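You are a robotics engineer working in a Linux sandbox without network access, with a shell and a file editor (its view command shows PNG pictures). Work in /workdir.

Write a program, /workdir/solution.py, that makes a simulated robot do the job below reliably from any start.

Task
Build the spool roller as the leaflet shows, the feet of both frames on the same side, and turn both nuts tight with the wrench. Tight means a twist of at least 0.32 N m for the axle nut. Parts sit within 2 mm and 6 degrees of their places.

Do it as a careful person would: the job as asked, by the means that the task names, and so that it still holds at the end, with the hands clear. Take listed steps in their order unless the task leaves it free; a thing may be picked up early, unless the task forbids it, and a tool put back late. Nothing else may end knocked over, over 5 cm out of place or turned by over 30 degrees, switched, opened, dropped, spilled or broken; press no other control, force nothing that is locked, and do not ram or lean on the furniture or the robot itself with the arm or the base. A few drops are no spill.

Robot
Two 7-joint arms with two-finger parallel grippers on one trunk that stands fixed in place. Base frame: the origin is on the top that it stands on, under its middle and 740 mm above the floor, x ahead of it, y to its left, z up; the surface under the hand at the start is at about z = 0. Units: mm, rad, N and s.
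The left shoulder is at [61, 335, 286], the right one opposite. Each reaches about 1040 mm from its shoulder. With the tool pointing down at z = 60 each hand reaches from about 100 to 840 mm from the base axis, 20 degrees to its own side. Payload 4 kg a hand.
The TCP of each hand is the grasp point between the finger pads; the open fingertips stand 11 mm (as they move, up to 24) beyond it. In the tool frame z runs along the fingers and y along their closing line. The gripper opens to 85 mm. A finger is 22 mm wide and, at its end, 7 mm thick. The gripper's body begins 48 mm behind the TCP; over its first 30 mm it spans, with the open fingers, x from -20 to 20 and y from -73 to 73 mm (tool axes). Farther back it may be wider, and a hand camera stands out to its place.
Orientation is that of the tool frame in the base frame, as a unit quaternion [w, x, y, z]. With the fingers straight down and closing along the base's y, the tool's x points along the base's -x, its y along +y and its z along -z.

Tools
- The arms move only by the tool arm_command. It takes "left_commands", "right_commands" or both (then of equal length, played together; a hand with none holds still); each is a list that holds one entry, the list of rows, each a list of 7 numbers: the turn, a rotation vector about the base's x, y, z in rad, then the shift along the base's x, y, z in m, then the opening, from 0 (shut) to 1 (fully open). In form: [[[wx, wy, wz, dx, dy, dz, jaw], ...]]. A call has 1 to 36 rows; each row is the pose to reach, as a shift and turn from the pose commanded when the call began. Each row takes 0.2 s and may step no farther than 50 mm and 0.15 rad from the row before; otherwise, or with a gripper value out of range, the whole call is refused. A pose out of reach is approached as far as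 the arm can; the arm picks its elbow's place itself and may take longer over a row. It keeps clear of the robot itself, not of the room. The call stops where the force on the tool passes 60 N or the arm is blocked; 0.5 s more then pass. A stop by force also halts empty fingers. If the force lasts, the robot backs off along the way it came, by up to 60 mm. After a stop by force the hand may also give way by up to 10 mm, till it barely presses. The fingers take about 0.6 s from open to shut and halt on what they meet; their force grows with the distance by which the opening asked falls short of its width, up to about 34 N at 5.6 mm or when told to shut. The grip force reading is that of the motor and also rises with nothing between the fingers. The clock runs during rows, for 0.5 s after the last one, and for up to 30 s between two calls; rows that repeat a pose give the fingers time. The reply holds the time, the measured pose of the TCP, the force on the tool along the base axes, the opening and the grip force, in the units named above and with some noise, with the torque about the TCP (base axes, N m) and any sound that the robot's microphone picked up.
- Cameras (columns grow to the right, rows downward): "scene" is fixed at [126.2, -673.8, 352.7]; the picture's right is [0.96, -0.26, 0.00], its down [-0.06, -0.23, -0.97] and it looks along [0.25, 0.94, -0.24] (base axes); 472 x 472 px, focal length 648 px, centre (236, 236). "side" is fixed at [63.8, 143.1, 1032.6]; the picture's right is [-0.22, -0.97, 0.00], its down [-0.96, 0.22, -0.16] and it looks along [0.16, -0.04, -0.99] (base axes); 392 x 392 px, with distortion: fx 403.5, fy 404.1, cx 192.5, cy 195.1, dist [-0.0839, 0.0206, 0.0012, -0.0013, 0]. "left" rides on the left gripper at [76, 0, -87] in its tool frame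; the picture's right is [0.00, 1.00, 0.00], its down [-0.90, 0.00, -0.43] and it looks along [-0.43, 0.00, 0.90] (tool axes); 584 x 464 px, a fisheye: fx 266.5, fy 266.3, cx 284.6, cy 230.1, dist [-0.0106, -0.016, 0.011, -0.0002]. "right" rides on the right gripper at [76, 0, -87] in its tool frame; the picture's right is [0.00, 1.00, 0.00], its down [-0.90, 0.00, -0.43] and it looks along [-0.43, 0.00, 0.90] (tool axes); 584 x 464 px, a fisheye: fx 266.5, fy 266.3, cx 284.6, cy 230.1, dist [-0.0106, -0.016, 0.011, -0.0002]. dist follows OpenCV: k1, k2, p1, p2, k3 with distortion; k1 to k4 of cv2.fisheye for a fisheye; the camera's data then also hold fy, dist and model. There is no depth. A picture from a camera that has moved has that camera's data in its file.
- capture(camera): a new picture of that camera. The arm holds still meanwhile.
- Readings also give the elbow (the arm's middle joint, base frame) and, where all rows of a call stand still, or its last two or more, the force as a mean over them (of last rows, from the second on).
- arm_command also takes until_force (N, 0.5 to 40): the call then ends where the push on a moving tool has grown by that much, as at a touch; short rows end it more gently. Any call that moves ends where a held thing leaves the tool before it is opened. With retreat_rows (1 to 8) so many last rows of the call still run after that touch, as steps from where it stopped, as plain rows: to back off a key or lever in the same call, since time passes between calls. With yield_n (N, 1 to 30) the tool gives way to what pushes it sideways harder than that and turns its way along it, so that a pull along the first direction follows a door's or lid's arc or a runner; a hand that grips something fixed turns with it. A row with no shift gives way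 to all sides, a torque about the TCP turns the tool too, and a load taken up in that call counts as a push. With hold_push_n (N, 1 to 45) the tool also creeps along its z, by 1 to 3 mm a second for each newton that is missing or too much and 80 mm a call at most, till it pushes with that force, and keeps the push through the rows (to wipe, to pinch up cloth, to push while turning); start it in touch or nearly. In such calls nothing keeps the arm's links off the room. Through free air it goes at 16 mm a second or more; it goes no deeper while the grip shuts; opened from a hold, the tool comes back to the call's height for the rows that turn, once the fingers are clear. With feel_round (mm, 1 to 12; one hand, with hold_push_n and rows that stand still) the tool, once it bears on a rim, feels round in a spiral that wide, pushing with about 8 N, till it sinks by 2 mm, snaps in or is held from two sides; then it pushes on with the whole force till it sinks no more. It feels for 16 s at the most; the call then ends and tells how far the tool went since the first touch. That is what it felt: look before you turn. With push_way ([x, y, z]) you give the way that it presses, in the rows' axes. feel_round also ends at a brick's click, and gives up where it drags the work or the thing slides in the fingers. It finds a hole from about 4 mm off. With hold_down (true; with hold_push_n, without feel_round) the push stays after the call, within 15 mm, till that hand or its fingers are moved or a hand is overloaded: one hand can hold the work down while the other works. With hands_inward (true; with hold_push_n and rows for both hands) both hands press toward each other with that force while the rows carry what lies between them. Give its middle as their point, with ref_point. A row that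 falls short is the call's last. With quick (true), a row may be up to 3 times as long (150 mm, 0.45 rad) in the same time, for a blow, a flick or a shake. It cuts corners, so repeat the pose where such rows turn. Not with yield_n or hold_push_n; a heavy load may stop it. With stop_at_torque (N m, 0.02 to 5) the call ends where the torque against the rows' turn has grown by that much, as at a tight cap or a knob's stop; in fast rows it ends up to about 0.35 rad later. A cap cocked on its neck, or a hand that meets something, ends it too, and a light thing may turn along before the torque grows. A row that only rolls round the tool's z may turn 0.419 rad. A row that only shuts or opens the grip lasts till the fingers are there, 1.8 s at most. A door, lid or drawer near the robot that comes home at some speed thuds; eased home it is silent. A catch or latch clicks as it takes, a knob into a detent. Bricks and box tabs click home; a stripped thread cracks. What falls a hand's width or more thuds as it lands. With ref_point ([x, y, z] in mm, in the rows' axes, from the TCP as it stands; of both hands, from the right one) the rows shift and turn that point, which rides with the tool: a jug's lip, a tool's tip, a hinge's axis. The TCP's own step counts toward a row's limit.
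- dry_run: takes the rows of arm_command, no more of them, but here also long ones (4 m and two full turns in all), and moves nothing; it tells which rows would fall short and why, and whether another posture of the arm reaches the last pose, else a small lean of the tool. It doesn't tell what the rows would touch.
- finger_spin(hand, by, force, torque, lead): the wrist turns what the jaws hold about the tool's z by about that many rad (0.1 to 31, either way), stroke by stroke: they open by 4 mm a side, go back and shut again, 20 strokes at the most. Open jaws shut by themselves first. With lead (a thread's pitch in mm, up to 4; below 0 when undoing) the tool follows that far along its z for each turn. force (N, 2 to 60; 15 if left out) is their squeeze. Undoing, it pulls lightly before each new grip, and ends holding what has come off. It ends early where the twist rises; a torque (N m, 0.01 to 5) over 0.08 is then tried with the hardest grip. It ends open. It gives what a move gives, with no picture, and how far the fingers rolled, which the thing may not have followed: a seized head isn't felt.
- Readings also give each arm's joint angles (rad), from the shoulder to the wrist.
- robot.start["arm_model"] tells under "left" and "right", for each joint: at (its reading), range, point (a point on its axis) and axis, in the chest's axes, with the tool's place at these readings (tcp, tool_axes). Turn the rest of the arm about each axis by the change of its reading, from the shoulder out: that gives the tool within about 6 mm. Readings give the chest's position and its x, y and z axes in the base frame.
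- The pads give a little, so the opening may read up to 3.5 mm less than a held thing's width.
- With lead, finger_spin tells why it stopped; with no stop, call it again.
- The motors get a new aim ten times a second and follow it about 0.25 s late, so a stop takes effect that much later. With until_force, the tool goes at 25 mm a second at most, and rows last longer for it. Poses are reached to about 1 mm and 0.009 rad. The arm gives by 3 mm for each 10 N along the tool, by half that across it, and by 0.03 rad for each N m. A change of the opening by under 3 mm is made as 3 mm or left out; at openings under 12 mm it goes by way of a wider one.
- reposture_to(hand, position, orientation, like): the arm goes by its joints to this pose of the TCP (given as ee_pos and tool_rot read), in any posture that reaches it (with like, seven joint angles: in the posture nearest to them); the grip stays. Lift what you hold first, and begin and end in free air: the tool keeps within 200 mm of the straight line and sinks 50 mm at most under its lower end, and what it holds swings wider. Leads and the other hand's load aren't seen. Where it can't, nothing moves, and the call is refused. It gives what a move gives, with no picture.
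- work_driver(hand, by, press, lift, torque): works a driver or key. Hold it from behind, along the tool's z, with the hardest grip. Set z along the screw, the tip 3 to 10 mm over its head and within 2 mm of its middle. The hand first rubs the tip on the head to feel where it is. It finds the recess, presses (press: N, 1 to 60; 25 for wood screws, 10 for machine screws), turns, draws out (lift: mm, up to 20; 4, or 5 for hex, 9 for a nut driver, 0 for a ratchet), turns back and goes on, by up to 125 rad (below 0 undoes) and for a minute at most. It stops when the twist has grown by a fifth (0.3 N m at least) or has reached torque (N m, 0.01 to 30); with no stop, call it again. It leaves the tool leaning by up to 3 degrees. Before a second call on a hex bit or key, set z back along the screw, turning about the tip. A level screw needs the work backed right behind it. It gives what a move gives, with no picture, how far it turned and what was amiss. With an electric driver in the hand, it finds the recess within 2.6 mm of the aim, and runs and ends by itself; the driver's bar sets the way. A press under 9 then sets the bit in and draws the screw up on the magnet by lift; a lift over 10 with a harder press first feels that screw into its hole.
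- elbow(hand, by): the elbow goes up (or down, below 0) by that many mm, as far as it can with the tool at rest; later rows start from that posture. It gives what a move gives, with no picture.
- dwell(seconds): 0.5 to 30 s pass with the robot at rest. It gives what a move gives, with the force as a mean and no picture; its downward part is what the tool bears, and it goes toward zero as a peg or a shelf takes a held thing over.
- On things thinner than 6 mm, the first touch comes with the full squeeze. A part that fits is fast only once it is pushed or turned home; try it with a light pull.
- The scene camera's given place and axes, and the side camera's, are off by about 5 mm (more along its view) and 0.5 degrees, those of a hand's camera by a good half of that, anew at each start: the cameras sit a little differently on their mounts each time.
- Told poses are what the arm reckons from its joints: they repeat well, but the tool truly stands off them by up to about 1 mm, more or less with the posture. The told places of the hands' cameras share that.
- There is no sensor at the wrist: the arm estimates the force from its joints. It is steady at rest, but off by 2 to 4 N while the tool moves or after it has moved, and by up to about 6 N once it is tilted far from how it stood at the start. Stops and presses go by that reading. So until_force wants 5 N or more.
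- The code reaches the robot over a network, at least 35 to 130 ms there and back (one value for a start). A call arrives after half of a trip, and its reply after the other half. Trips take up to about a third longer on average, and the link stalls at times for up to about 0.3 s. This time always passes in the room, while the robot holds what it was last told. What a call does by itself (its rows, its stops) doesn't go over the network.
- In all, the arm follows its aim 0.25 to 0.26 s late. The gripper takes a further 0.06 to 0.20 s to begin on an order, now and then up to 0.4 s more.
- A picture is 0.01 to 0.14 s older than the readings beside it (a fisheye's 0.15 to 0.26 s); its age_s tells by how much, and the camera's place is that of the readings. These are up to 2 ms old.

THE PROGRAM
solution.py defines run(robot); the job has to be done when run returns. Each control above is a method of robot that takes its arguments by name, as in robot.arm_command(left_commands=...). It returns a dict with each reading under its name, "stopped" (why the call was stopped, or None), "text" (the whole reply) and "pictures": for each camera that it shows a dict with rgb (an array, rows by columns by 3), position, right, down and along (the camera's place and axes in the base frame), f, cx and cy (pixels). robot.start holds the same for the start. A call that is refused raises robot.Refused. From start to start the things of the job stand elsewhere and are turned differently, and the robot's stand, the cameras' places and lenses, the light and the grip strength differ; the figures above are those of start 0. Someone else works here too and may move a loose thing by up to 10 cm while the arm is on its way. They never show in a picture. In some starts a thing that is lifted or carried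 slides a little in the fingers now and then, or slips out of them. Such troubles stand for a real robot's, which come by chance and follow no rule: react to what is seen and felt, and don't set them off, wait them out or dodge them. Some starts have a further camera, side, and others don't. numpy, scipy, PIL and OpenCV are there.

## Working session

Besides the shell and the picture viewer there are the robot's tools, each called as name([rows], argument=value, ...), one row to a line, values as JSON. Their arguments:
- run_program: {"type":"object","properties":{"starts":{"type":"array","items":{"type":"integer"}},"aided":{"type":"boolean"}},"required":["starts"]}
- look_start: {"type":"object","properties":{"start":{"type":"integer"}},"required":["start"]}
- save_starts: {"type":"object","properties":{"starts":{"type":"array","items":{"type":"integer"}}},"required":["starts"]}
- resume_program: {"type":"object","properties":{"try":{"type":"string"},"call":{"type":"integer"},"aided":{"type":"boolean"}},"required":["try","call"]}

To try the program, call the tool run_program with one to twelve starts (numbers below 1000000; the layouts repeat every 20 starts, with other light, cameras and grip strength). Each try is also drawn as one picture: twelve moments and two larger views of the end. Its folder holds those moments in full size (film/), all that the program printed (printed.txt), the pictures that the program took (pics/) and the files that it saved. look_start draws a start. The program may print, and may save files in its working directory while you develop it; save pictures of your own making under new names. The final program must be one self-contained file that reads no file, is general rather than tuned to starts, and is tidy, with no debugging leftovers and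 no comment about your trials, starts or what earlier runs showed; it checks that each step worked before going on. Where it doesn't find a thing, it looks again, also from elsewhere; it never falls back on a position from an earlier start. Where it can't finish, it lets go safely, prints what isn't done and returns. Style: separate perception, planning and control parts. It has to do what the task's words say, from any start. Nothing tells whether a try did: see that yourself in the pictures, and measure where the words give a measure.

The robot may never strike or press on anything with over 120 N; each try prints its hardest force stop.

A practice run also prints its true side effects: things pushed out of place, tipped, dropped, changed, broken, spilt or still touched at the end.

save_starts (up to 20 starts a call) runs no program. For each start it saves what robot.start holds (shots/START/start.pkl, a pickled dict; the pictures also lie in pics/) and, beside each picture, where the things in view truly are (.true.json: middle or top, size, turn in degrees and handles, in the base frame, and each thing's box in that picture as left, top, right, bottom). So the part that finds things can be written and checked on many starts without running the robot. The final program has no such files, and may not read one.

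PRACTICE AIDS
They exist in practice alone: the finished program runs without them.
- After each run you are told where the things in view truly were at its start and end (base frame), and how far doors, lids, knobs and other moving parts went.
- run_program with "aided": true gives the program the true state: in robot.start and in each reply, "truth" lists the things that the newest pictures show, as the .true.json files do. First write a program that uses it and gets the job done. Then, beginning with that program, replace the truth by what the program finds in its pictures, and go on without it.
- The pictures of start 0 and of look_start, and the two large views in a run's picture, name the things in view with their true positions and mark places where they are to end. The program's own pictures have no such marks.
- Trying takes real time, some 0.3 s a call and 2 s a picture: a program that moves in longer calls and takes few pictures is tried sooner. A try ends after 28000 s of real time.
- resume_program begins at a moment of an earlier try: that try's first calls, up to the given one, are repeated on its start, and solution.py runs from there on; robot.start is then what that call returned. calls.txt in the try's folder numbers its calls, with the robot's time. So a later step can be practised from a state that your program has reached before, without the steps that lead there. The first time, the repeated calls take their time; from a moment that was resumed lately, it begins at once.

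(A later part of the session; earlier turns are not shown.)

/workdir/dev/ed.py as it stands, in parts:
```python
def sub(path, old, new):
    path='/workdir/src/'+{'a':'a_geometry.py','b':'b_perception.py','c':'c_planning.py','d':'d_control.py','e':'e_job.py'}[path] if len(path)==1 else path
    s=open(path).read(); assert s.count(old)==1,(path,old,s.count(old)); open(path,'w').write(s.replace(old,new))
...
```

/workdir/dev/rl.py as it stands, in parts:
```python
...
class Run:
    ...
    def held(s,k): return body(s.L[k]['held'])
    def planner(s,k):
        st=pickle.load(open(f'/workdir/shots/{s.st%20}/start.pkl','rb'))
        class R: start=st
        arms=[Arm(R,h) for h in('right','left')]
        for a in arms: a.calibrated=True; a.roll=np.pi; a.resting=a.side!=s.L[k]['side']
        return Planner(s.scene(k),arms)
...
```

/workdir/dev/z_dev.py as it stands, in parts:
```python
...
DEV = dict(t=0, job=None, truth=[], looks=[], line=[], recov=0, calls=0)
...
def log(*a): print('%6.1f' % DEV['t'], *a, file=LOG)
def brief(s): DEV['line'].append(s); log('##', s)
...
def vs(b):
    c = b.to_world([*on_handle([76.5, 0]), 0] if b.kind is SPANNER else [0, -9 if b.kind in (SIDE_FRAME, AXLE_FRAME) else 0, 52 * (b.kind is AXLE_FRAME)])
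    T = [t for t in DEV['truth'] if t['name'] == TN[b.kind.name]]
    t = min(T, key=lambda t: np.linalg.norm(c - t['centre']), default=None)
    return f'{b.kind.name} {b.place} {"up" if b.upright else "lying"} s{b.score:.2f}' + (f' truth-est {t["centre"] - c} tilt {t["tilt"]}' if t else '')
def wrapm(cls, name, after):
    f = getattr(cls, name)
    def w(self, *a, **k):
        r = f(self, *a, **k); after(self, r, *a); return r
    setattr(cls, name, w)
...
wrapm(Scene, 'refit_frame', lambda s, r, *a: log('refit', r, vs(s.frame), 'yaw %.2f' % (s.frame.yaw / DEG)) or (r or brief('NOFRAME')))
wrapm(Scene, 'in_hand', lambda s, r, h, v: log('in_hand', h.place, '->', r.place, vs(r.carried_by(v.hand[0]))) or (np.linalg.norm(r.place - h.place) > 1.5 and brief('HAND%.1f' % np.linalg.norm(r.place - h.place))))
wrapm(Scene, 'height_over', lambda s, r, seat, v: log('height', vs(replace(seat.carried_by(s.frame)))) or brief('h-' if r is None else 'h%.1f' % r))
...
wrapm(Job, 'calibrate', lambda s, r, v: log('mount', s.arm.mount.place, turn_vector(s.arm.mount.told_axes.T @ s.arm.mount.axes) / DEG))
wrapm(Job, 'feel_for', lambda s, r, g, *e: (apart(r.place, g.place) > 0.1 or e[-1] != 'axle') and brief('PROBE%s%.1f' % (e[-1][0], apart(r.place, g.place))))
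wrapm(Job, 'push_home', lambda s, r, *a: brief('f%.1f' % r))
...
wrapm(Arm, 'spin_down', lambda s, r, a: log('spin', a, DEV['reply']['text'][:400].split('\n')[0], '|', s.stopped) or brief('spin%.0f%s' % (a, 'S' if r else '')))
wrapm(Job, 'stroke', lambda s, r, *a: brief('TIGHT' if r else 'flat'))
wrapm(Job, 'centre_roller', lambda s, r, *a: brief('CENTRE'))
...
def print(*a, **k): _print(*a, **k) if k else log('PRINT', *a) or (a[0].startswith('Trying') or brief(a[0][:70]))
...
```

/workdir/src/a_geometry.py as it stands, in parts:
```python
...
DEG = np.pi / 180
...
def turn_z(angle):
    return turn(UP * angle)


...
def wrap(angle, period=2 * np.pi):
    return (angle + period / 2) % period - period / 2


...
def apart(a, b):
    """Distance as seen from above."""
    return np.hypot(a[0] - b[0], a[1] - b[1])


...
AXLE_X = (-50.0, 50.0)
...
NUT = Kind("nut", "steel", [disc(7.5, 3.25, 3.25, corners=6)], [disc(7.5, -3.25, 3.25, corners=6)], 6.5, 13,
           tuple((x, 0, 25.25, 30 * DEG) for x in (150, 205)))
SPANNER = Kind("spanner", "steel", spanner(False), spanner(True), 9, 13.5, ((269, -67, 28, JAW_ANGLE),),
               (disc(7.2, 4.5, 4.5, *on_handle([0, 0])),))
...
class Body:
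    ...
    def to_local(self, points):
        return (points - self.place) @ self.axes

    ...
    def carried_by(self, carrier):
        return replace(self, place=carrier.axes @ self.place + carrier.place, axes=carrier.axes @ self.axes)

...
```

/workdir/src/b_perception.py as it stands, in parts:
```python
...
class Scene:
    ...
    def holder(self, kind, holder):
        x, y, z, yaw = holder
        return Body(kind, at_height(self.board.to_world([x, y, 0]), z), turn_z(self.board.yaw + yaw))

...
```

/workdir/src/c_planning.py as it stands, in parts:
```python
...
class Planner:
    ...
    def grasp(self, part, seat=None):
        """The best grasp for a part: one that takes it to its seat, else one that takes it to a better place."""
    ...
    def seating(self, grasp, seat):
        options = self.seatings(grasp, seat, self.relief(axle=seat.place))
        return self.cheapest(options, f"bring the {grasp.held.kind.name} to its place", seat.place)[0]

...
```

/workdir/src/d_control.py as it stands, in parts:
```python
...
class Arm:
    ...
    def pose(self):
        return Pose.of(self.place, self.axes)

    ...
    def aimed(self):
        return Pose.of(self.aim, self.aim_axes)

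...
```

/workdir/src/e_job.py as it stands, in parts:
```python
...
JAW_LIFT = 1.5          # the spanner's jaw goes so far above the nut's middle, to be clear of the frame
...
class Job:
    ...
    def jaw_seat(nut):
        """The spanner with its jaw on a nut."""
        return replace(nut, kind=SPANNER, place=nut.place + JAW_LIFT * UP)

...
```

```bash
cd /workdir && cat src/c_planning.py
```

```text
# ======================================================================================
# Planning
# ======================================================================================

TRAVEL_FLOOR = AXLE_TIP + 14        # between two places the hand and its load stay above this
LOOK_FLOOR = 96.0                   # the fingertips' height for a look at a part: above a standing roller
LOWEST_OVER_AXLE = AXLE_TIP - 42    # the TCP's height at which an axle between the fingers nears the palm
ROW_SHIFT, ROW_TURN = 45.0, 0.13
YAWS = np.arange(24) * 15 * DEG
LEANS = np.array([0, 8, -8, 16, -16, 24, -24]) * DEG
PAD_OFFSETS = (0, 4, -4, 7, -7)
WOUND_UP, UNWOUND = 325 * DEG, 25 * DEG      # the hand's roll at either end of a stroke on a nut
FLAT = 60 * DEG                     # from one flat of a nut to the next
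STROKE = 58 * DEG                   # the longest pull of the spanner
JAW_CLEAR = 21.0                    # drawn back so far, its jaw is clear of the nut
SAG = {ROLLER: 6, SPANNER: 10}      # by how much these may come to hang lower than they were taken
CAMERA_PLACE = np.array([76.0, 0.0, -87.0])


@dataclass(eq=False)
class Pose:
    """A pose of the tool: fingers down and turned by yaw. A tilt leans the hand toward that yaw, camera on top."""
    place: np.ndarray
    yaw: float
    tilt: float = 0.0

    @cached_property
    def axes(self):
        return turn_z(self.yaw) @ turn_y(self.tilt) @ np.diag([-1.0, 1.0, -1.0])

    @staticmethod
    def of(place, axes):
        return Pose(place, heading(axes[:, 1]) - np.pi / 2, np.arctan2(axes[2, 0], -axes[2, 2]))

    @staticmethod
    def putting(local, point, yaw, tilt=0.0):
        """The pose that brings a point of the tool frame to a point of the base frame."""
        return Pose(point - Pose(point, yaw, tilt).axes @ local, yaw, tilt)

    def to_world(self, points):
        return np.asarray(points, float) @ self.axes.T + self.place

    def lowest(self, points):
        return self.to_world(points)[:, 2].min()

    def shifted(self, by):
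        return replace(self, place=self.place + by)

    def at(self, z):
        return replace(self, place=at_height(self.place, z))

    def turned(self, angle, pivot):
        return Pose(pivot + turn_z(angle) @ (self.place - pivot), self.yaw + angle, self.tilt)


def line(start, goal, step=ROW_SHIFT):
    """Poses, one for each row, on the straight way to the goal."""
    shift, spin, lean = goal.place - start.place, wrap(goal.yaw - start.yaw), goal.tilt - start.tilt
    count = int(max(np.linalg.norm(shift) / step, np.hypot(spin, lean) / ROW_TURN)) + 1
    return [Pose(start.place + s * shift, start.yaw + s * spin, start.tilt + s * lean)
            for s in np.arange(1, count + 1) / count]


class Limb:
    """What one arm can reach with its elbow up."""

    # Least and greatest value, and the distance from them at which the strain begins.
    LIMITS = np.array([(262, 722, 45),                  # from the shoulder to the wrist
                       (0.25, 1.9, 0.2),                # the wrist's bend
                       (-2.6, 2.6, 0.6),                # the forearm's twist
                       (20 * DEG, 340 * DEG, 0.2),      # the hand's roll
                       (240, np.inf, 20),               # from the shoulder to the wrist, seen from above
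                       (175, np.inf, 40),               # the same from the other arm's shoulder
                       (55, np.inf, 50)])               # how far the wrist is ahead of the shoulder

    def __init__(self, model, chest):
        shoulder, elbow, wrist = np.array(model["point"])[[1, 3, 5]]
        self.shoulder = shoulder + chest
        self.upper, self.fore, self.hand = np.linalg.norm(np.diff([shoulder, elbow, wrist, model["tcp"]], axis=0), axis=1)

    def span(self, pose):
        return pose.place - self.hand * pose.axes[:, 2] - self.shoulder

    def posture(self, pose):
        span, (_, closing, fingers) = self.span(pose), pose.axes.T
        length, side = np.linalg.norm(span), unit(np.cross(UP, span))
        drop = np.arccos(np.clip((self.fore ** 2 + length ** 2 - self.upper ** 2) / (2 * self.fore * length), -1, 1))
        forearm = turn(side * drop) @ unit(span)
        hinge = unit(np.cross(forearm, fingers))
        return np.array([length, np.arccos(np.clip(forearm @ fingers, -1, 1)),
                         np.arctan2(np.cross(side, hinge) @ forearm, side @ hinge),
                         np.arctan2(np.cross(closing, hinge) @ fingers, closing @ hinge) % (2 * np.pi),
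                         np.hypot(*span[:2]), np.hypot(span[0], span[1] + 2 * self.shoulder[1]), span[0]])

    def roll(self, pose):
        return self.posture(pose)[3]

    def strain(self, pose):
        """Zero well inside the limits, one at a limit and infinite beyond."""
        spare = np.min((self.posture(pose)[:, None] - self.LIMITS[:, :2]) * [1, -1], axis=1) / self.LIMITS[:, 2]
        return np.sum(np.maximum(1 - spare, 0) ** 2) if spare.min() >= 0 else np.inf

    def swing(self, start, roll, goal):
        """Poses on the way to the goal that takes the wrist round the shoulder and keeps the roll in its range."""
        ends = []
        for pose, near in ((start, roll), (goal, self.roll(goal))):
            span = self.span(pose)
            bearing = heading(span)
            ends.append([np.hypot(*span[:2]), bearing, pose.place[2], near + wrap(pose.yaw - bearing - near), pose.tilt])

        def between(share):
            radius, bearing, z, spin, tilt = np.array([1 - share, share]) @ ends
            wrist = self.shoulder + radius * way(bearing)
            return Pose.putting([0, 0, -self.hand], wrist, bearing + spin, tilt).at(z)

        samples = [between(share) for share in np.linspace(0, 1, 9)]
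        rows = max(max(np.linalg.norm(b.place - a.place) / ROW_SHIFT, np.hypot(b.yaw - a.yaw, b.tilt - a.tilt) / ROW_TURN)
                   for a, b in zip(samples, samples[1:]))
        return [between(share) for share in np.linspace(0, 1, int(8 * rows) + 2)]

    def rest(self):
        """High and out to its own side, clear of the other arm."""
        bearing = np.sign(self.shoulder[1]) * 35 * DEG
        return Pose(at_height(self.shoulder + 330 * way(bearing), 520), bearing + np.pi)


def skin(boxes, step):
    """Points all over the faces of boxes."""
    points = []
    for ranges in boxes:
        grid = np.stack(np.meshgrid(*(np.linspace(a, b, int((b - a) / step) + 2) for a, b in ranges)), axis=-1)
        outer = np.ones(grid.shape[:3], bool)
        outer[1:-1, 1:-1, 1:-1] = False
        points.append(grid[outer])
    return np.vstack(points)


@lru_cache(maxsize=64)
def hand_points(width, opening):
    """The fingers as they sweep from one opening to the other, and the bulk behind: links, cameras and wrist."""
    boxes = finger_boxes(width, opening)
    behind = [((30, 100), (-25, 25), (-125, -65)), ((30, 72), (-47, 47), (-175, -138)), ((-50, 44), (-44, 44), (-320, -80))]
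    return skin(boxes[:4], 3), np.vstack([skin(boxes[4:], 8), skin(behind, 12)])


class Relief:
    """The height of all that stands on the table, on a grid of 1 mm round the board."""

    SIZE = 1100

    def __init__(self, scene, pillars, without=None, axle=None):
        self.origin = np.round(scene.board.place[:2]) - self.SIZE // 2
        self.points = np.dstack([np.moveaxis(np.indices((self.SIZE,) * 2), 0, 2) + self.origin, np.zeros((self.SIZE,) * 2)])
        self.heights = scene.leaflet.heights(self.points) if scene.leaflet else np.zeros((self.SIZE,) * 2)
        for body in scene.bodies(without):
            for prism in body.kind.solid:
                self.raise_to(body, prism)
        for middle, radius, height in [*pillars, *([(axle, 19, 0)] if axle is not None else [])]:
            cv2.circle(self.heights, [int(k) for k in self.cells(middle)[::-1]], radius, height, -1)
        self.widened = {}
        self.unseen = np.clip(beyond_board(scene.board, self.points) - 120, 0, 150)      # room for other things

    def cells(self, points):
        return np.clip(np.round(points[..., :2] - self.origin).astype(int), 0, self.SIZE - 1)

    def raise_to(self, body, prism, far=1e6):
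        corners = body.to_world(prism.corners)
        low, high = self.cells(corners.min(axis=0)), self.cells(corners.max(axis=0)) + 1
        window = self.heights[low[0]:high[0], low[1]:high[1]]
        eye = at_height(corners.mean(axis=0), far)
        rays = unit(self.points[low[0]:high[0], low[1]:high[1]].reshape(-1, 3) - eye)
        np.maximum(window, (far + body.entry(eye, rays, [prism]) * rays[:, 2]).reshape(window.shape), out=window)

    def lift(self, points, margin):
        """How far the points must rise to clear all that lies within a margin of them."""
        if margin not in self.widened:
            kernel = cv2.getStructuringElement(cv2.MORPH_ELLIPSE, (2 * margin + 1,) * 2)
            heights = np.maximum(self.heights, self.unseen) if margin > 4 else self.heights
            self.widened[margin] = cv2.dilate(heights.astype(np.float32), kernel)
        return np.max(self.widened[margin][tuple(self.cells(points).T)] - points[:, 2])

    def room(self, pose, width, opening, rise=0.0):
        """A cost for how narrow it is for the hand, and the pose raised by what it needs, up to rise."""
        fingers, bulk = (pose.to_world(points) for points in hand_points(round(width), round(opening)))
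        if self.lift(bulk, 6) < -3:
            for margin, cost in ((4, 0), (2, 0.4), (1, 1.5), (0, 4)):
                lift = max(self.lift(fingers, margin) + 1.3, 0)
                if lift <= rise:
                    return cost + 0.3 * lift, pose.shifted(lift * UP)
        return np.inf, pose

    def free_spots(self, radius):
        """Points of the board with at least so much level room round them, each with that room."""
        level = (abs(self.heights - BOARD_TOP) < 0.5).astype(np.uint8)
        room = cv2.distanceTransform(level, cv2.DIST_L2, 5)[::15, ::15]
        return list(zip(self.points[::15, ::15][room >= radius] + BOARD_TOP * UP, room[room >= radius]))


@dataclass
class Hold:
    """Where the fingers may take a part: a point of it that lies so deep between them, and the hand's choices."""
    point: np.ndarray
    depth: float
    width: float
    yaws: np.ndarray
    tilts: np.ndarray = field(default_factory=lambda: LEANS)
    offsets: tuple = (0,)
    cost: float = 0.0       # by which it is worse than the part's best hold


def holds(part):
    kind, both_ways = part.kind, np.array([0, np.pi])
    if not part.upright:
        along = heading(part.axes[:, 2]) + both_ways
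        if kind is ROLLER:
            return [Hold(part.place, 12, 30, along, np.arange(-60, 61, 6) * DEG),
                    Hold(part.place, 10, kind.height, along + np.pi / 2),
                    *(Hold(part.to_world([0, 0, z]), 12, 30, along, np.arange(-54, 55, 6) * DEG, cost=2) for z in (-16, 16))]
        return [Hold(part.place, 5, kind.width, along, offsets=(*PAD_OFFSETS, 9, -9)),
                Hold(part.place, 5, kind.height, along + np.pi / 2, offsets=(*PAD_OFFSETS, 9, -9)),
                *(Hold(part.place, 5, kind.width * np.cos(aslant) + kind.height * abs(np.sin(aslant)), along + aslant,
                       offsets=PAD_OFFSETS, cost=3) for aslant in np.array([-68, -45, -22, 22, 45, 68]) * DEG)]
    if kind is SPANNER:
        return [Hold(on_spanner(part, station), depth, width, handle_heading(part) + both_ways, cost=cost + 3 * (depth < 9))
                for station, width, cost in ((92, kind.width, 0), (80, 12.5, 1), (68, 12, 2)) for depth in (9, 3.5)]
    if kind is SIDE_FRAME:
        return [Hold(part.to_world([0, -5, 4]), 6.5, kind.width, part.yaw + both_ways)]
    top = part.place + kind.height / 2 * UP
    if kind is ROLLER:
        return [Hold(top, 20, kind.width, YAWS)]
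    return [Hold(top, 6, kind.width, part.yaw + YAWS[::4] if kind is NUT else YAWS, offsets=PAD_OFFSETS)]


def opening_for(width):
    return min(8 + 1.12 * width, 85.0)


def release_tilt(held, tilt):
    """The hand's tilt at which a part, taken at the given tilt, is best let go, and whether it will stand then."""
    sideways, along = held.axes[[0, 2], 2]
    standing = np.arctan2(-sideways, along)
    standing = wrap(standing - 40 * DEG, np.pi) + 40 * DEG
    reached = np.clip(standing, -45 * DEG, 62 * DEG)
    low_corner = held.kind is SPACER and held.place[0] < 1       # there it nearly touches the board when let go
    tips_over = (36 if low_corner else 3) * DEG
    hangs = Pose(np.zeros(3), 0, reached).to_world(held.place - 12 * UP)[2] < 10
    stands = abs(held.axes[1, 2]) < 0.3 and abs(standing - reached) < tips_over and hangs
    return (reached, True) if stands else (tilt, False)


@dataclass
class Grasp:
    arm: object
    pose: Pose
    width: float
    held: Body          # the part in the tool frame
    direct: bool        # whether it can go on to its seat from this grasp
    stands: bool        # whether it can be put down upright
    cost: float


class Planner:
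    """Chooses arms, poses and ways that are in reach and clear of what the scene holds."""

    def __init__(self, scene, arms):
        self.scene, self.arms = scene, arms
        self.pillars = [(np.zeros(2), 58, 2000)] + [(arm.limb.shoulder, 52, 2000) for arm in arms]
        self.shunned = []       # poses at which something went wrong

    def relief(self, without=None, axle=None):
        return Relief(self.scene, self.pillars, without, axle)

    def effort(self, arm, pose, rise=0.0):
        """What it costs this arm to get to a pose, and from there up by so much."""
        cost = arm.limb.strain(pose) + arm.limb.strain(pose.shifted(rise * UP))
        if np.isinf(cost):
            return cost
        cost += sum(3 for bad in self.shunned if apart(bad.place, pose.place) < 30 and abs(wrap(bad.yaw - pose.yaw)) < 0.7)
        return cost + 0.2 * abs(arm.limb.roll(pose) - arm.roll) + 1.5 * arm.resting + 1.5 * (not arm.calibrated)

    @staticmethod
    def cheapest(options, what, place=None):
        """The choice of least cost among tuples that begin with their cost."""
        cost, *choice = min(options, key=lambda option: option[0], default=(np.inf,))
        if np.isinf(cost):
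            raise NoRoom(what, place)
        return choice

    def route(self, arm, goal, opening):
        """Poses from where the arm is up to a safe height, across, and down to the goal."""
        load = [arm.held.corners() + SAG.get(arm.held.kind, 0) * UP] if arm.held else []
        points = np.vstack([*hand_points(round(opening), round(opening)), *load])
        relief, frame = self.relief(), self.scene.frame.place
        hubs = [Pose(frame, heading(frame - arm.limb.shoulder) + roll) for roll in (arm.roll, arm.limb.roll(goal))]
        for stops in ([arm.pose, goal], [arm.pose, *hubs, goal]):
            z = max(max(relief.lift(pose.to_world(points), 6) + 12, TRAVEL_FLOOR - pose.lowest(points))
                    for pose in self.swings(arm, [stop.at(0) for stop in stops])[1:])
            if z < 500:
                across = self.swings(arm, [stop.at(max(z, stop.place[2])) for stop in stops])
                up = line(arm.pose, across[0]) + across[:1] if z > arm.place[2] + 3 else []
                down = across[-1:] + line(across[-1], goal, 30) if z > goal.place[2] + 3 else [goal]
                return up + across[1:] + down
        raise Trouble("found no way past the robot's own body")

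    @staticmethod
    def swings(arm, stops):
        poses = [stops[0]]
        for k, stop in enumerate(stops[1:]):
            poses += arm.limb.swing(poses[-1], arm.limb.roll(poses[-1]) if k else arm.roll, stop)[1:]
        return poses

    def lookout(self, arms, eye, yaw=None):
        """An arm and a pose that bring its camera to a point, or as near to it as is in reach."""
        relief, options = self.relief(), []
        for arm, facing, nearer in itertools.product(arms, YAWS, (0, 40, -40, 80, -80, 130, -130, 200)):
            pose = Pose.putting(CAMERA_PLACE, eye - nearer * unit(at_height(eye - arm.limb.shoulder, 0)), facing)
            cost = self.effort(arm, pose) + abs(nearer) / 30 + (0 if yaw is None else 1.5 * abs(wrap(facing - yaw)))
            if cost < np.inf:
                options.append((cost + relief.room(pose, 0, 85)[0], arm, pose))
        return self.cheapest(options, "look there")

    def over(self, grasp):
        """A pose straight above a grasp from which to look at the part."""
        fingers = hand_points(round(grasp.width), round(opening_for(grasp.width)))[0]
        return grasp.pose.shifted(max(LOOK_FLOOR - grasp.pose.lowest(fingers), 45) * UP)

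    def grasps(self, part, relief):
        for hold, arm in itertools.product(holds(part), self.arms):
            for yaw, tilt in itertools.product(hold.yaws, hold.tilts):
                pad = np.array([0, 0, finger_reach(hold.width) - hold.depth])
                effort = self.effort(arm, Pose.putting(pad, hold.point, yaw, tilt), TRAVEL_FLOOR - BOARD_TOP)
                for offset in hold.offsets if effort < np.inf else ():
                    pose = Pose.putting(pad + [offset, 0, 0], hold.point, yaw, tilt)
                    narrow, pose = relief.room(pose, hold.width, opening_for(hold.width), 2.5)
                    if narrow < np.inf:
                        yield self.rate(arm, pose, hold.width, part, offset, effort + narrow + hold.cost)

    def grasp(self, part, seat=None):
        """The best grasp for a part: one that takes it to its seat, else one that takes it to a better place."""
        grasps = sorted(self.grasps(part, self.relief(without=part)), key=lambda grasp: grasp.cost)
        bare = seat and self.relief(without=part, axle=seat.place)
        for grasp in grasps[:60]:
            if not (seat and grasp.direct) or min(cost for cost, _ in self.seatings(grasp, seat, bare)) < np.inf:
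                return grasp
        raise NoRoom(f"take the {part.kind.name}", (seat if grasps else part).place)

    @staticmethod
    def rate(arm, pose, width, part, offset, cost):
        held = part.within(pose)
        tilt, stands = release_tilt(held, pose.tilt)
        direct = part.upright and (part.kind is not NUT or (pose.tilt == 0 and offset == 0))
        if part.kind is ROLLER and stands and not part.upright:
            cost += 3 * abs(abs(pose.tilt) - 50 * DEG)
        else:
            cost += 6 * abs(pose.tilt) + 0.12 * abs(offset + 7 * (stands and not part.upright))
        if part.kind is SPANNER:
            cost += 12 * abs(pose.tilt) + 12 * (held.place[0] < 0)      # the jaw belongs on the camera's side
        return Grasp(arm, pose, width, held, direct, stands, cost + (0 if direct else 5 if stands else 10))

    def seatings(self, grasp, seat, relief):
        """Poses that have the held part on its seat, or as low over it as the palm allows, with their costs."""
        held, tilt, opening = grasp.held, grasp.pose.tilt, opening_for(grasp.width)
        fixed_yaw = seat.yaw - held.carried_by(Pose(seat.place, 0, tilt)).yaw
        for yaw in {SIDE_FRAME: [fixed_yaw], SPANNER: fixed_yaw + YAWS[::4]}.get(held.kind, YAWS):
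            pose = Pose.putting(held.place, seat.place, yaw, tilt)
            pose = pose.at(max(pose.place[2], LOWEST_OVER_AXLE))
            cost = self.effort(grasp.arm, pose, TRAVEL_FLOOR - pose.lowest(held.corners()))
            if cost < np.inf:
                cost += relief.room(pose, grasp.width, opening, 3)[0] + self.next_step_cost(grasp, pose, seat, relief)
            yield cost, pose

    def next_step_cost(self, grasp, pose, seat, relief):
        """A nut needs a long first stroke. The spanner needs room to turn, and best comes along the frame, which tips least so."""
        limb, kind = grasp.arm.limb, grasp.held.kind
        if kind is NUT:
            return abs(limb.roll(pose) - WOUND_UP)
        if kind is SPANNER:
            handle = np.array([on_spanner(grasp.held, station) for station in range(-10, 130, 4)])
            approach = grasp.held.carried_by(pose).yaw
            swept = [pose.turned(-angle, seat.place).shifted(-back * way(approach - angle))
                     for angle in np.linspace(-0.1, STROKE + 0.1, 6) for back in (0, JAW_CLEAR)]
            return 3 * abs(np.sin(approach - self.scene.frame.yaw)) + max(
                np.inf if relief.lift(p.to_world(handle), 16) > 0
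                else limb.strain(p) + relief.room(p, grasp.width, grasp.width + 16)[0] for p in swept)
        return 0.0

    def seating(self, grasp, seat):
        options = self.seatings(grasp, seat, self.relief(axle=seat.place))
        return self.cheapest(options, f"bring the {grasp.held.kind.name} to its place", seat.place)[0]

    def set_downs(self, grasp, tilt, stands, relief):
        """Poses at this tilt that have the held part just over a free spot of the board, the best first."""
        arm, held = grasp.arm, grasp.held
        size = np.linalg.norm(held.kind.corners[:, :2] if stands else held.kind.corners, axis=1).max()
        fingers = hand_points(round(grasp.width), round(opening_for(grasp.width)))[0]
        level = Pose(np.zeros(3), 0, tilt)
        bottom = min(level.lowest(held.corners()), level.lowest(fingers) - 1.5)
        spots = [(-min(room, size + 45) / 10 + abs(apart(spot, arm.limb.shoulder) - 480) / 150
                  + max(190 - apart(spot, self.scene.frame.place), 0) / 30 * (held.kind is ROLLER), spot)
                 for spot, room in relief.free_spots(min(size + 8, 42))]
        options = []
        for (cost, spot), yaw in itertools.product(sorted(spots, key=lambda s: s[0])[:60], YAWS):
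            pose = Pose.putting(held.place, spot, yaw, tilt).at(BOARD_TOP - bottom)
            cost += self.effort(arm, pose, TRAVEL_FLOOR - BOARD_TOP)
            if cost < np.inf and relief.lift(pose.to_world(held.corners()), 4) < 1:
                options.append((cost + relief.room(pose, grasp.width, opening_for(grasp.width), 1)[0], pose))
        return [pose for cost, pose in sorted(options, key=lambda option: option[0]) if cost < np.inf]

    def laying_down(self, grasp):
        """A pose in which to let the held part go, upright if that can be, and how the part will rest there."""
        held, relief = replace(grasp.held, score=0.0), self.relief()
        tilt, stands = release_tilt(held, grasp.pose.tilt)
        if held.kind in (SPANNER, SIDE_FRAME):      # these go back on their rests
            pose = self.back_on_rests(grasp)
            part = held.carried_by(pose)
            if self.effort(grasp.arm, pose, TRAVEL_FLOOR - BOARD_TOP) < np.inf and relief.lift(part.corners(), 2) < 7:
                return pose, part
        for pose in self.set_downs(grasp, tilt, True, relief) if stands else ():
            part = held.carried_by(pose)
            return pose, Body(held.kind, at_height(part.place, BOARD_TOP + held.kind.height / 2), turn_z(part.yaw))
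        poses = self.set_downs(grasp, grasp.pose.tilt, False, relief)
        if not poses:
            raise NoRoom(f"put the {held.kind.name} down", None)
        pose = next((pose for pose in poses[:150] if self.can_stand_up(held.carried_by(pose), relief)), poses[0])
        return pose, held.carried_by(pose)

    def back_on_rests(self, grasp):
        held, tilt = grasp.held, grasp.pose.tilt
        home, level = self.scene.holder(held.kind, held.kind.holders[0]), held.carried_by(Pose(np.zeros(3), 0, tilt))
        if held.kind is SPANNER:        # either side up
            return Pose.putting(on_spanner(held, 80), on_spanner(home, 80), handle_heading(home) - handle_heading(level), tilt)
        return Pose.putting(held.place, home.place, home.yaw - level.yaw, tilt)

    def can_stand_up(self, part, relief):
        """Whether a lying part can be taken so that it stands when it is put down, even if it rolls a little."""
        rolled = (replace(part, place=part.place + aside * np.cross(UP, part.axes[:, 2])) for aside in (0, -8, 8))
        return all(any(grasp.stands and grasp.cost < 12 for grasp in self.grasps(body, relief)) for body in rolled)

    def at_axle(self, point, opening, tilt, cost_of):
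        """An arm and a pose in which the fingertips, astride an axle, are at this point of it."""
        relief, options = self.relief(axle=point), []
        edge = np.array([-11.0 * (tilt > 0), 0, finger_reach(opening)])
        for arm, yaw in itertools.product(self.arms, YAWS):
            pose = Pose.putting(edge, point, yaw, tilt)
            cost = self.effort(arm, pose, TRAVEL_FLOOR - point[2])
            if cost < np.inf:
                options.append((cost + cost_of(arm, pose) + relief.room(pose, opening, opening + 12)[0], arm, pose))
        return self.cheapest(options, "reach the part on the axle", point)

    def pushing(self, point, opening, tilt):
        """Under load the arm yields along its reach: the pads should lie that way."""
        return self.at_axle(point, opening, tilt, lambda arm, pose: abs(np.sin(pose.yaw - heading(point - arm.limb.shoulder))))

    def spinning(self, point):
        """At a nut the wrist needs room to roll both ways."""
        return self.at_axle(point, NUT.width, 0, lambda arm, pose: 3 * abs(arm.limb.roll(pose) - WOUND_UP + 1.5 * FLAT))

    def pinching(self, point, width, yaw):
        """The fingers close along the line that they would at this yaw."""
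        return self.at_axle(point, width, 0, lambda arm, pose: 10 * abs(np.sin(pose.yaw - yaw)))
```

```bash
cd /workdir && cat dev/y2.py | head -60; cat dev/rl.py dev/lg.sh build.sh dev/ed.py; cat /tmp/mk/h.py; ls runs | tail -30; nproc
```

```text
# ---- spanner experiment
def facts(tag):
    arm = DEV['job'].arm; r = arm.robot.capture(camera=arm.side); tr = r.get('truth') or []; tr = tr['things'] if isinstance(tr, dict) else tr
    DEV['looks'].append(dict(DEV['looks'][-1], side=arm.side, t=DEV['t'], why='facts ' + tag, tcp=arm.place, w=arm.width, pic={k: v for k, v in r['pictures'][arm.side].items() if k != 'rgb'}, mount=dict(arm.mount.__dict__), truth=tr, held=snap(arm.held)))
    log('FACTS', len(DEV['looks']) - 1, tag, ' '.join('%s%s y%.1f t%.1f' % (t['name'].split()[-1 if 'nut' in t['name'] else 0], np.array(t['centre']), t['yaw'], t['tilt']) for t in tr if t['name'] in ('axle nut', 'spanner', 'axle frame') or 'board' in t['name'] or 'jig' in t['name']))
def _spin_down(self, angle):
    facts('before spin')
    kw = [dict(force=6.0), dict(force=10.0, torque=0.06), dict(force=4.0, torque=0.03)][START % 3]
    self.read(self.robot.finger_spin(hand=self.side, by=float(min(angle, 31)), lead=THREAD_PITCH, **kw))
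    self.correct_aim(); self.opening = min(self.width, FULLY_OPEN)
    log('spin', kw, angle, repr(self.stopped), [l for l in DEV['reply']['text'].split('\n') if not l.startswith(('left_', 'right_', 'chest', 'truth'))]); facts('after spin')
    st = self.stopped or ''
    import re
    brief('spin%.0f' % angle + (('S' + ''.join(re.findall(r'([\d.]+) N m', st)[:1])) if st else ''))
    return bool(st) and 'nothing' not in st
Arm.spin_down = _spin_down
wrapm(Arm, 'spin', lambda s, r, a: facts('after own spin %.2f' % a))
def _stroke(self, pivot):
    arm, start = self.arm, self.arm.aimed
    limit = [0.9, 1.3, 2.0][START // 3 % 3] if self.tight else SPANNER_TWIST
    free = arm.twist_about(pivot); f0 = arm.force; facts('stroke start, pivot %s' % pivot); top = 0
    for k, angle in enumerate(np.arange(0.04, FLAT + 0.08, 0.04)):
        arm.follow([start.turned(-angle, pivot)] * 2)
        tw = arm.twist_about(pivot) - free; top = max(top, tw)
        log('STEP %.2f twist %.2f lag %.3f dF %s' % (angle, tw, wrap(arm.pose.yaw - arm.aimed.yaw), arm.force - f0))
        if k % 4 == 3 or tw > 0.25: facts('step')
        tight = tw > limit or (top > 0.8 and tw < top - 0.3)
        if tight: break
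    arm.follow([start.turned((0.12 if tight else 0.06) - angle, pivot)] * 2)
    log('UNLOADED twist %.2f' % (arm.twist_about(pivot) - free)); facts('unloaded')
    brief('%s%.2f@%.2f' % ('TIGHT' if tight else 'flat', top, angle))
    DEV['strokes'] = DEV.get('strokes', 0) + 1
    if DEV['strokes'] > 9: raise Abort()
    return tight or top > 0.8
Job.stroke = _stroke
wrapm(Job, 'tighten', lambda s, r, *a: facts('after tighten'))
wrapm(Job, 'hover', lambda s, r, seat: seat.kind is SPANNER and (log('jaw goal', s.arm.held.carried_by(r).place, s.arm.held.carried_by(r).yaw / DEG) or facts('hover')))
wrapm(Job, 'pick', lambda s, r, part, g: part.kind is SPANNER and (log('spanner believed', vs(s.arm.held.carried_by(s.arm.pose)), s.arm.held.carried_by(s.arm.pose).yaw / DEG) or facts('picked')))
wrapm(Job, 'tighten_both', lambda s, r: facts('laid down'))
_withdraw = Job.withdraw
def _wd(self):
    pickle.dump(DEV['looks'], open('looks.pkl', 'wb')); _withdraw(self)
Job.withdraw = _wd
"""reload looks of a real run"""
from ds import *
S=globals(); src(S,'a-e')
KINDS={k.name:k for k in (AXLE_FRAME,SIDE_FRAME,SPACER,ROLLER,BEARING,NUT,SPANNER,BOARD)}
def body(s): return s and Body(KINDS[s[0]],s[1].copy(),s[2].copy(),s[3])
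class Run:
    def __init__(s,name):
        s.d='/workdir/runs/'+name; s.L=pickle.load(open(s.d+'/looks.pkl','rb')); s.st=int(name.split('start')[1])
        fs=sorted(glob.glob(s.d+'/pics/*.png'),key=lambda f:int(os.path.basename(f).split('_')[0])); s.fs=[f for f in fs if not os.path.basename(f).startswith('000_')]
    def view(s,k):
        l=s.L[k]; m=Mount.__new__(Mount); m.__dict__.update(l['mount'])
        return View(dict(l['pic'],rgb=cv2.imread(s.fs[k])[...,::-1].copy()),l['tcp'],l['w'],m)
    def scene(s,k):
        l=s.L[k]; sc=Scene(); sc.frame,sc.board=body(l['frame']),body(l['board']); sc.loose=[body(b) for b in l['loose']]; sc.mounted=[body(b) for b in l['mounted']]
        sc.leaflet=l['leaflet'] and Slope(**l['leaflet']); return sc
    def held(s,k): return body(s.L[k]['held'])
    def planner(s,k):
        st=pickle.load(open(f'/workdir/shots/{s.st%20}/start.pkl','rb'))
        class R: start=st
        arms=[Arm(R,h) for h in('right','left')]
        for a in arms: a.calibrated=True; a.roll=np.pi; a.resting=a.side!=s.L[k]['side']
        return Planner(s.scene(k),arms)
    def truth(s,k,name): return [t for t in s.L[k]['truth'] if name in t['name']]
#!/bin/bash
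# lg.sh run_start from to
sed -E 's/\["(right|left) joints allow[^"]*"\]//; s/<mount|<build|<run//g; s/ +/ /g; s/\[ /[/g; s/ \]/]/g' /workdir/runs/$1/log.txt | awk -v a=$2 -v b=$3 '$1>=a && $1<=b' | cut -c1-${4:-200}
#!/bin/bash
# ./build.sh [extra files...]  -> solution.py
cd /workdir
python3 - "$@" <<'P'
import glob,sys
parts=[open(f).read().strip('\n') for f in sorted(glob.glob('src/[a-e]_*.py'))+sys.argv[1:]]
open('solution.py','w').write('\n\n\n'.join(parts)+'\n')
P
python3 -m py_compile solution.py && wc -l solution.py
def sub(path, old, new):
    path='/workdir/src/'+{'a':'a_geometry.py','b':'b_perception.py','c':'c_planning.py','d':'d_control.py','e':'e_job.py'}[path] if len(path)==1 else path
    s=open(path).read(); assert s.count(old)==1,(path,old,s.count(old)); open(path,'w').write(s.replace(old,new))
def between(path, a, b, new):
    path='/workdir/src/'+{'a':'a_geometry.py','b':'b_perception.py','c':'c_planning.py','d':'d_control.py','e':'e_job.py'}[path] if len(path)==1 else path
    s=open(path).read(); assert s.count(a)==1,(a,s.count(a)); i=s.index(a); j=s.index(b,i+1) if b else len(s); open(path,'w').write(s[:i]+new+s[j:])
import sys; sys.path.insert(0,'/workdir/dev')
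import mock
from mock import *
S=mock.S
m=Mock(13,13,0); S['find_leaflet']=lambda v,b:replace(m.sc.leaflet,half_width=255)
for f in sys.argv[1:]: exec(open('/workdir/dev/'+f).read(),S)
S['run'](m)
009_start130
009_start131
010_start0
010_start11
010_start20
010_start31
011_start140
011_start141
011_start142
011_start143
011_start144
011_start145
011_start146
011_start147
011_start148
011_start149
011_start150
011_start151
012_start152
012_start153
012_start154
012_start155
012_start156
012_start157
012_start158
012_start159
012_start160
012_start161
012_start162
012_start163
2
```

```bash
cd /workdir && python3 - <<'P'
import sys; sys.path.insert(0,'dev')
from ed import *
z='/workdir/dev/z_dev.py'
sub(z,"""wrapm(Job, 'feel_for', lambda s, r, g, *e: (apart(r.place, g.place) > 0.1 or e[-1] != 'axle') and brief('PROBE%s%.1f' % (e[-1][0], apart(r.place, g.place))))""",
"""wrapm(Job, 'feel_for', lambda s, r, g, below: brief('PROBE-') if r is None else apart(r.place, g.place) > 0.1 and brief('PROBE%.1f' % apart(r.place, g.place)))""")
sub(z,"""wrapm(Job, 'stroke', lambda s, r, *a: brief('TIGHT' if r else 'flat'))""",
"""def facts(tag):
    log('FACTS', tag, ' '.join('%s%s y%.0f t%.0f' % (t['name'].split()[-1 if 'nut' in t['name'] else 0], np.array(t['centre']), t['yaw'], t['tilt']) for t in DEV['truth'] if t['name'] in ('axle nut', 'spanner', 'axle frame', 'side frame')))
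wrapm(Job, 'stroke', lambda s, r, *a: brief('%s%.2f' % ('TIGHT' if r else 'flat', DEV.pop('peak', 0))))
def _tw(s, r, pose):
    DEV['peak'] = max(DEV.get('peak', 0), r); log('TWIST %.2f = T %.2f lag %.3f' % (r, s.torque[2], wrap(s.pose.yaw - s.aimed.yaw)), 'yaw %.1f' % (s.pose.yaw / DEG))
wrapm(Arm, 'twist_at', _tw)
def _lu(s, r, seat):
    top, nut = r; n = nut.carried_by(top); log('LINE_UP top', top.place, '%.1f s%.2f' % (top.yaw / DEG, top.score), 'nut', n.place, '%.1f' % (n.yaw / DEG), 'held', s.arm.held.place); facts('line_up')
wrapm(Job, 'line_up', _lu)
def _fn(s, r, top0, nut, back):
    top = r[0]; jaw = s.arm.held.carried_by(s.arm.pose)
    log('FOLLOW back', back, r[1], 'top', top.place, '%.1f s%.2f' % (top.yaw / DEG, top.score), 'miss', jaw.to_local(nut.carried_by(top).place) - [back, 0, -JAW_LIFT], 'jaw', jaw.place, '%.1f' % (jaw.yaw / DEG)); facts('follow')
wrapm(Job, 'follow_nut', _fn)
wrapm(Job, 'slide_on', lambda s, r, *a: r or brief('OFF'))
_nof = nut_on_frame
def nut_on_frame(nut, view, others):
    r = _nof(nut, view, others); log('nut_on_frame', r and (r.place, round(r.yaw / DEG, 1))); r or brief('NONUT'); return r""")
sub(z,"""wrapm(Scene, 'in_hand', lambda s, r, h, v: log('in_hand', h.place, '->', r.place, vs(""","""wrapm(Scene, 'in_hand', lambda s, r, h, v: log('in_hand', h.place, '->', r.place, 'yaw%.1f' % (r.yaw / DEG), vs(""")
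P
cat > dev/t30.py <<'P'
from rl import *
import time
r=Run('012_start155'); k=len(r.L)-1
pl=r.planner(k); sc=pl.scene
print([ (b.kind.name,b.place.round()) for b in sc.loose], len(sc.mounted), sc.board.place, sc.board.yaw/DEG)
sp=sc.holder(SPANNER,SPANNER.holders[0]); sc.loose=[sp]
for x in AXLE_X:
    seat=Job.jaw_seat(sc.seat(NUT,119.25,x))
    for yaw in (0,20,40):
        seat.axes=turn_z(yaw*DEG)
        t=time.time()
        try:
            g=pl.grasp(sp,seat.carried_by(sc.frame)); on=pl.seating(g,seat.carried_by(sc.frame))
            print(x,yaw,g.arm.side,g.pose.place.round(),round(g.pose.yaw/DEG),round(g.pose.tilt/DEG),g.held.place.round(1),round(g.cost,1),'on',on.place.round(),round(on.yaw/DEG),round(g.held.carried_by(on).yaw/DEG),'%.1fs'%(time.time()-t))
        except Trouble as e: print(x,yaw,e)
P
cd dev && python3 t30.py
```

```text
[] 13 [540.76 -45.31   7.  ] 0.05333969033469919
-50.0 0 right [ 738. -114.   43.] 180 8 [69.3 -2.  25.1] 3.9 on [420. -28. 136.] 165 0 0.8s
-50.0 20 right [ 738. -114.   43.] 180 8 [69.3 -2.  25.1] 3.9 on [419. -53. 136.] 185 20 0.7s
-50.0 40 right [ 738. -114.   43.] 180 8 [69.3 -2.  25.1] 3.9 on [430.  -5. 136.] 505 -20 0.7s
50.0 0 right [ 738. -114.   43.] 180 8 [69.3 -2.  25.1] 3.9 on [ 611. -114.  136.] 285 120 0.7s
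50.0 20 right [ 738. -114.   43.] 180 8 [69.3 -2.  25.1] 3.9 on [ 633. -103.  136.] 305 140 0.7s
50.0 40 right [ 738. -114.   43.] 180 8 [69.3 -2.  25.1] 3.9 on [650. -85. 136.] 325 160 0.7s
```

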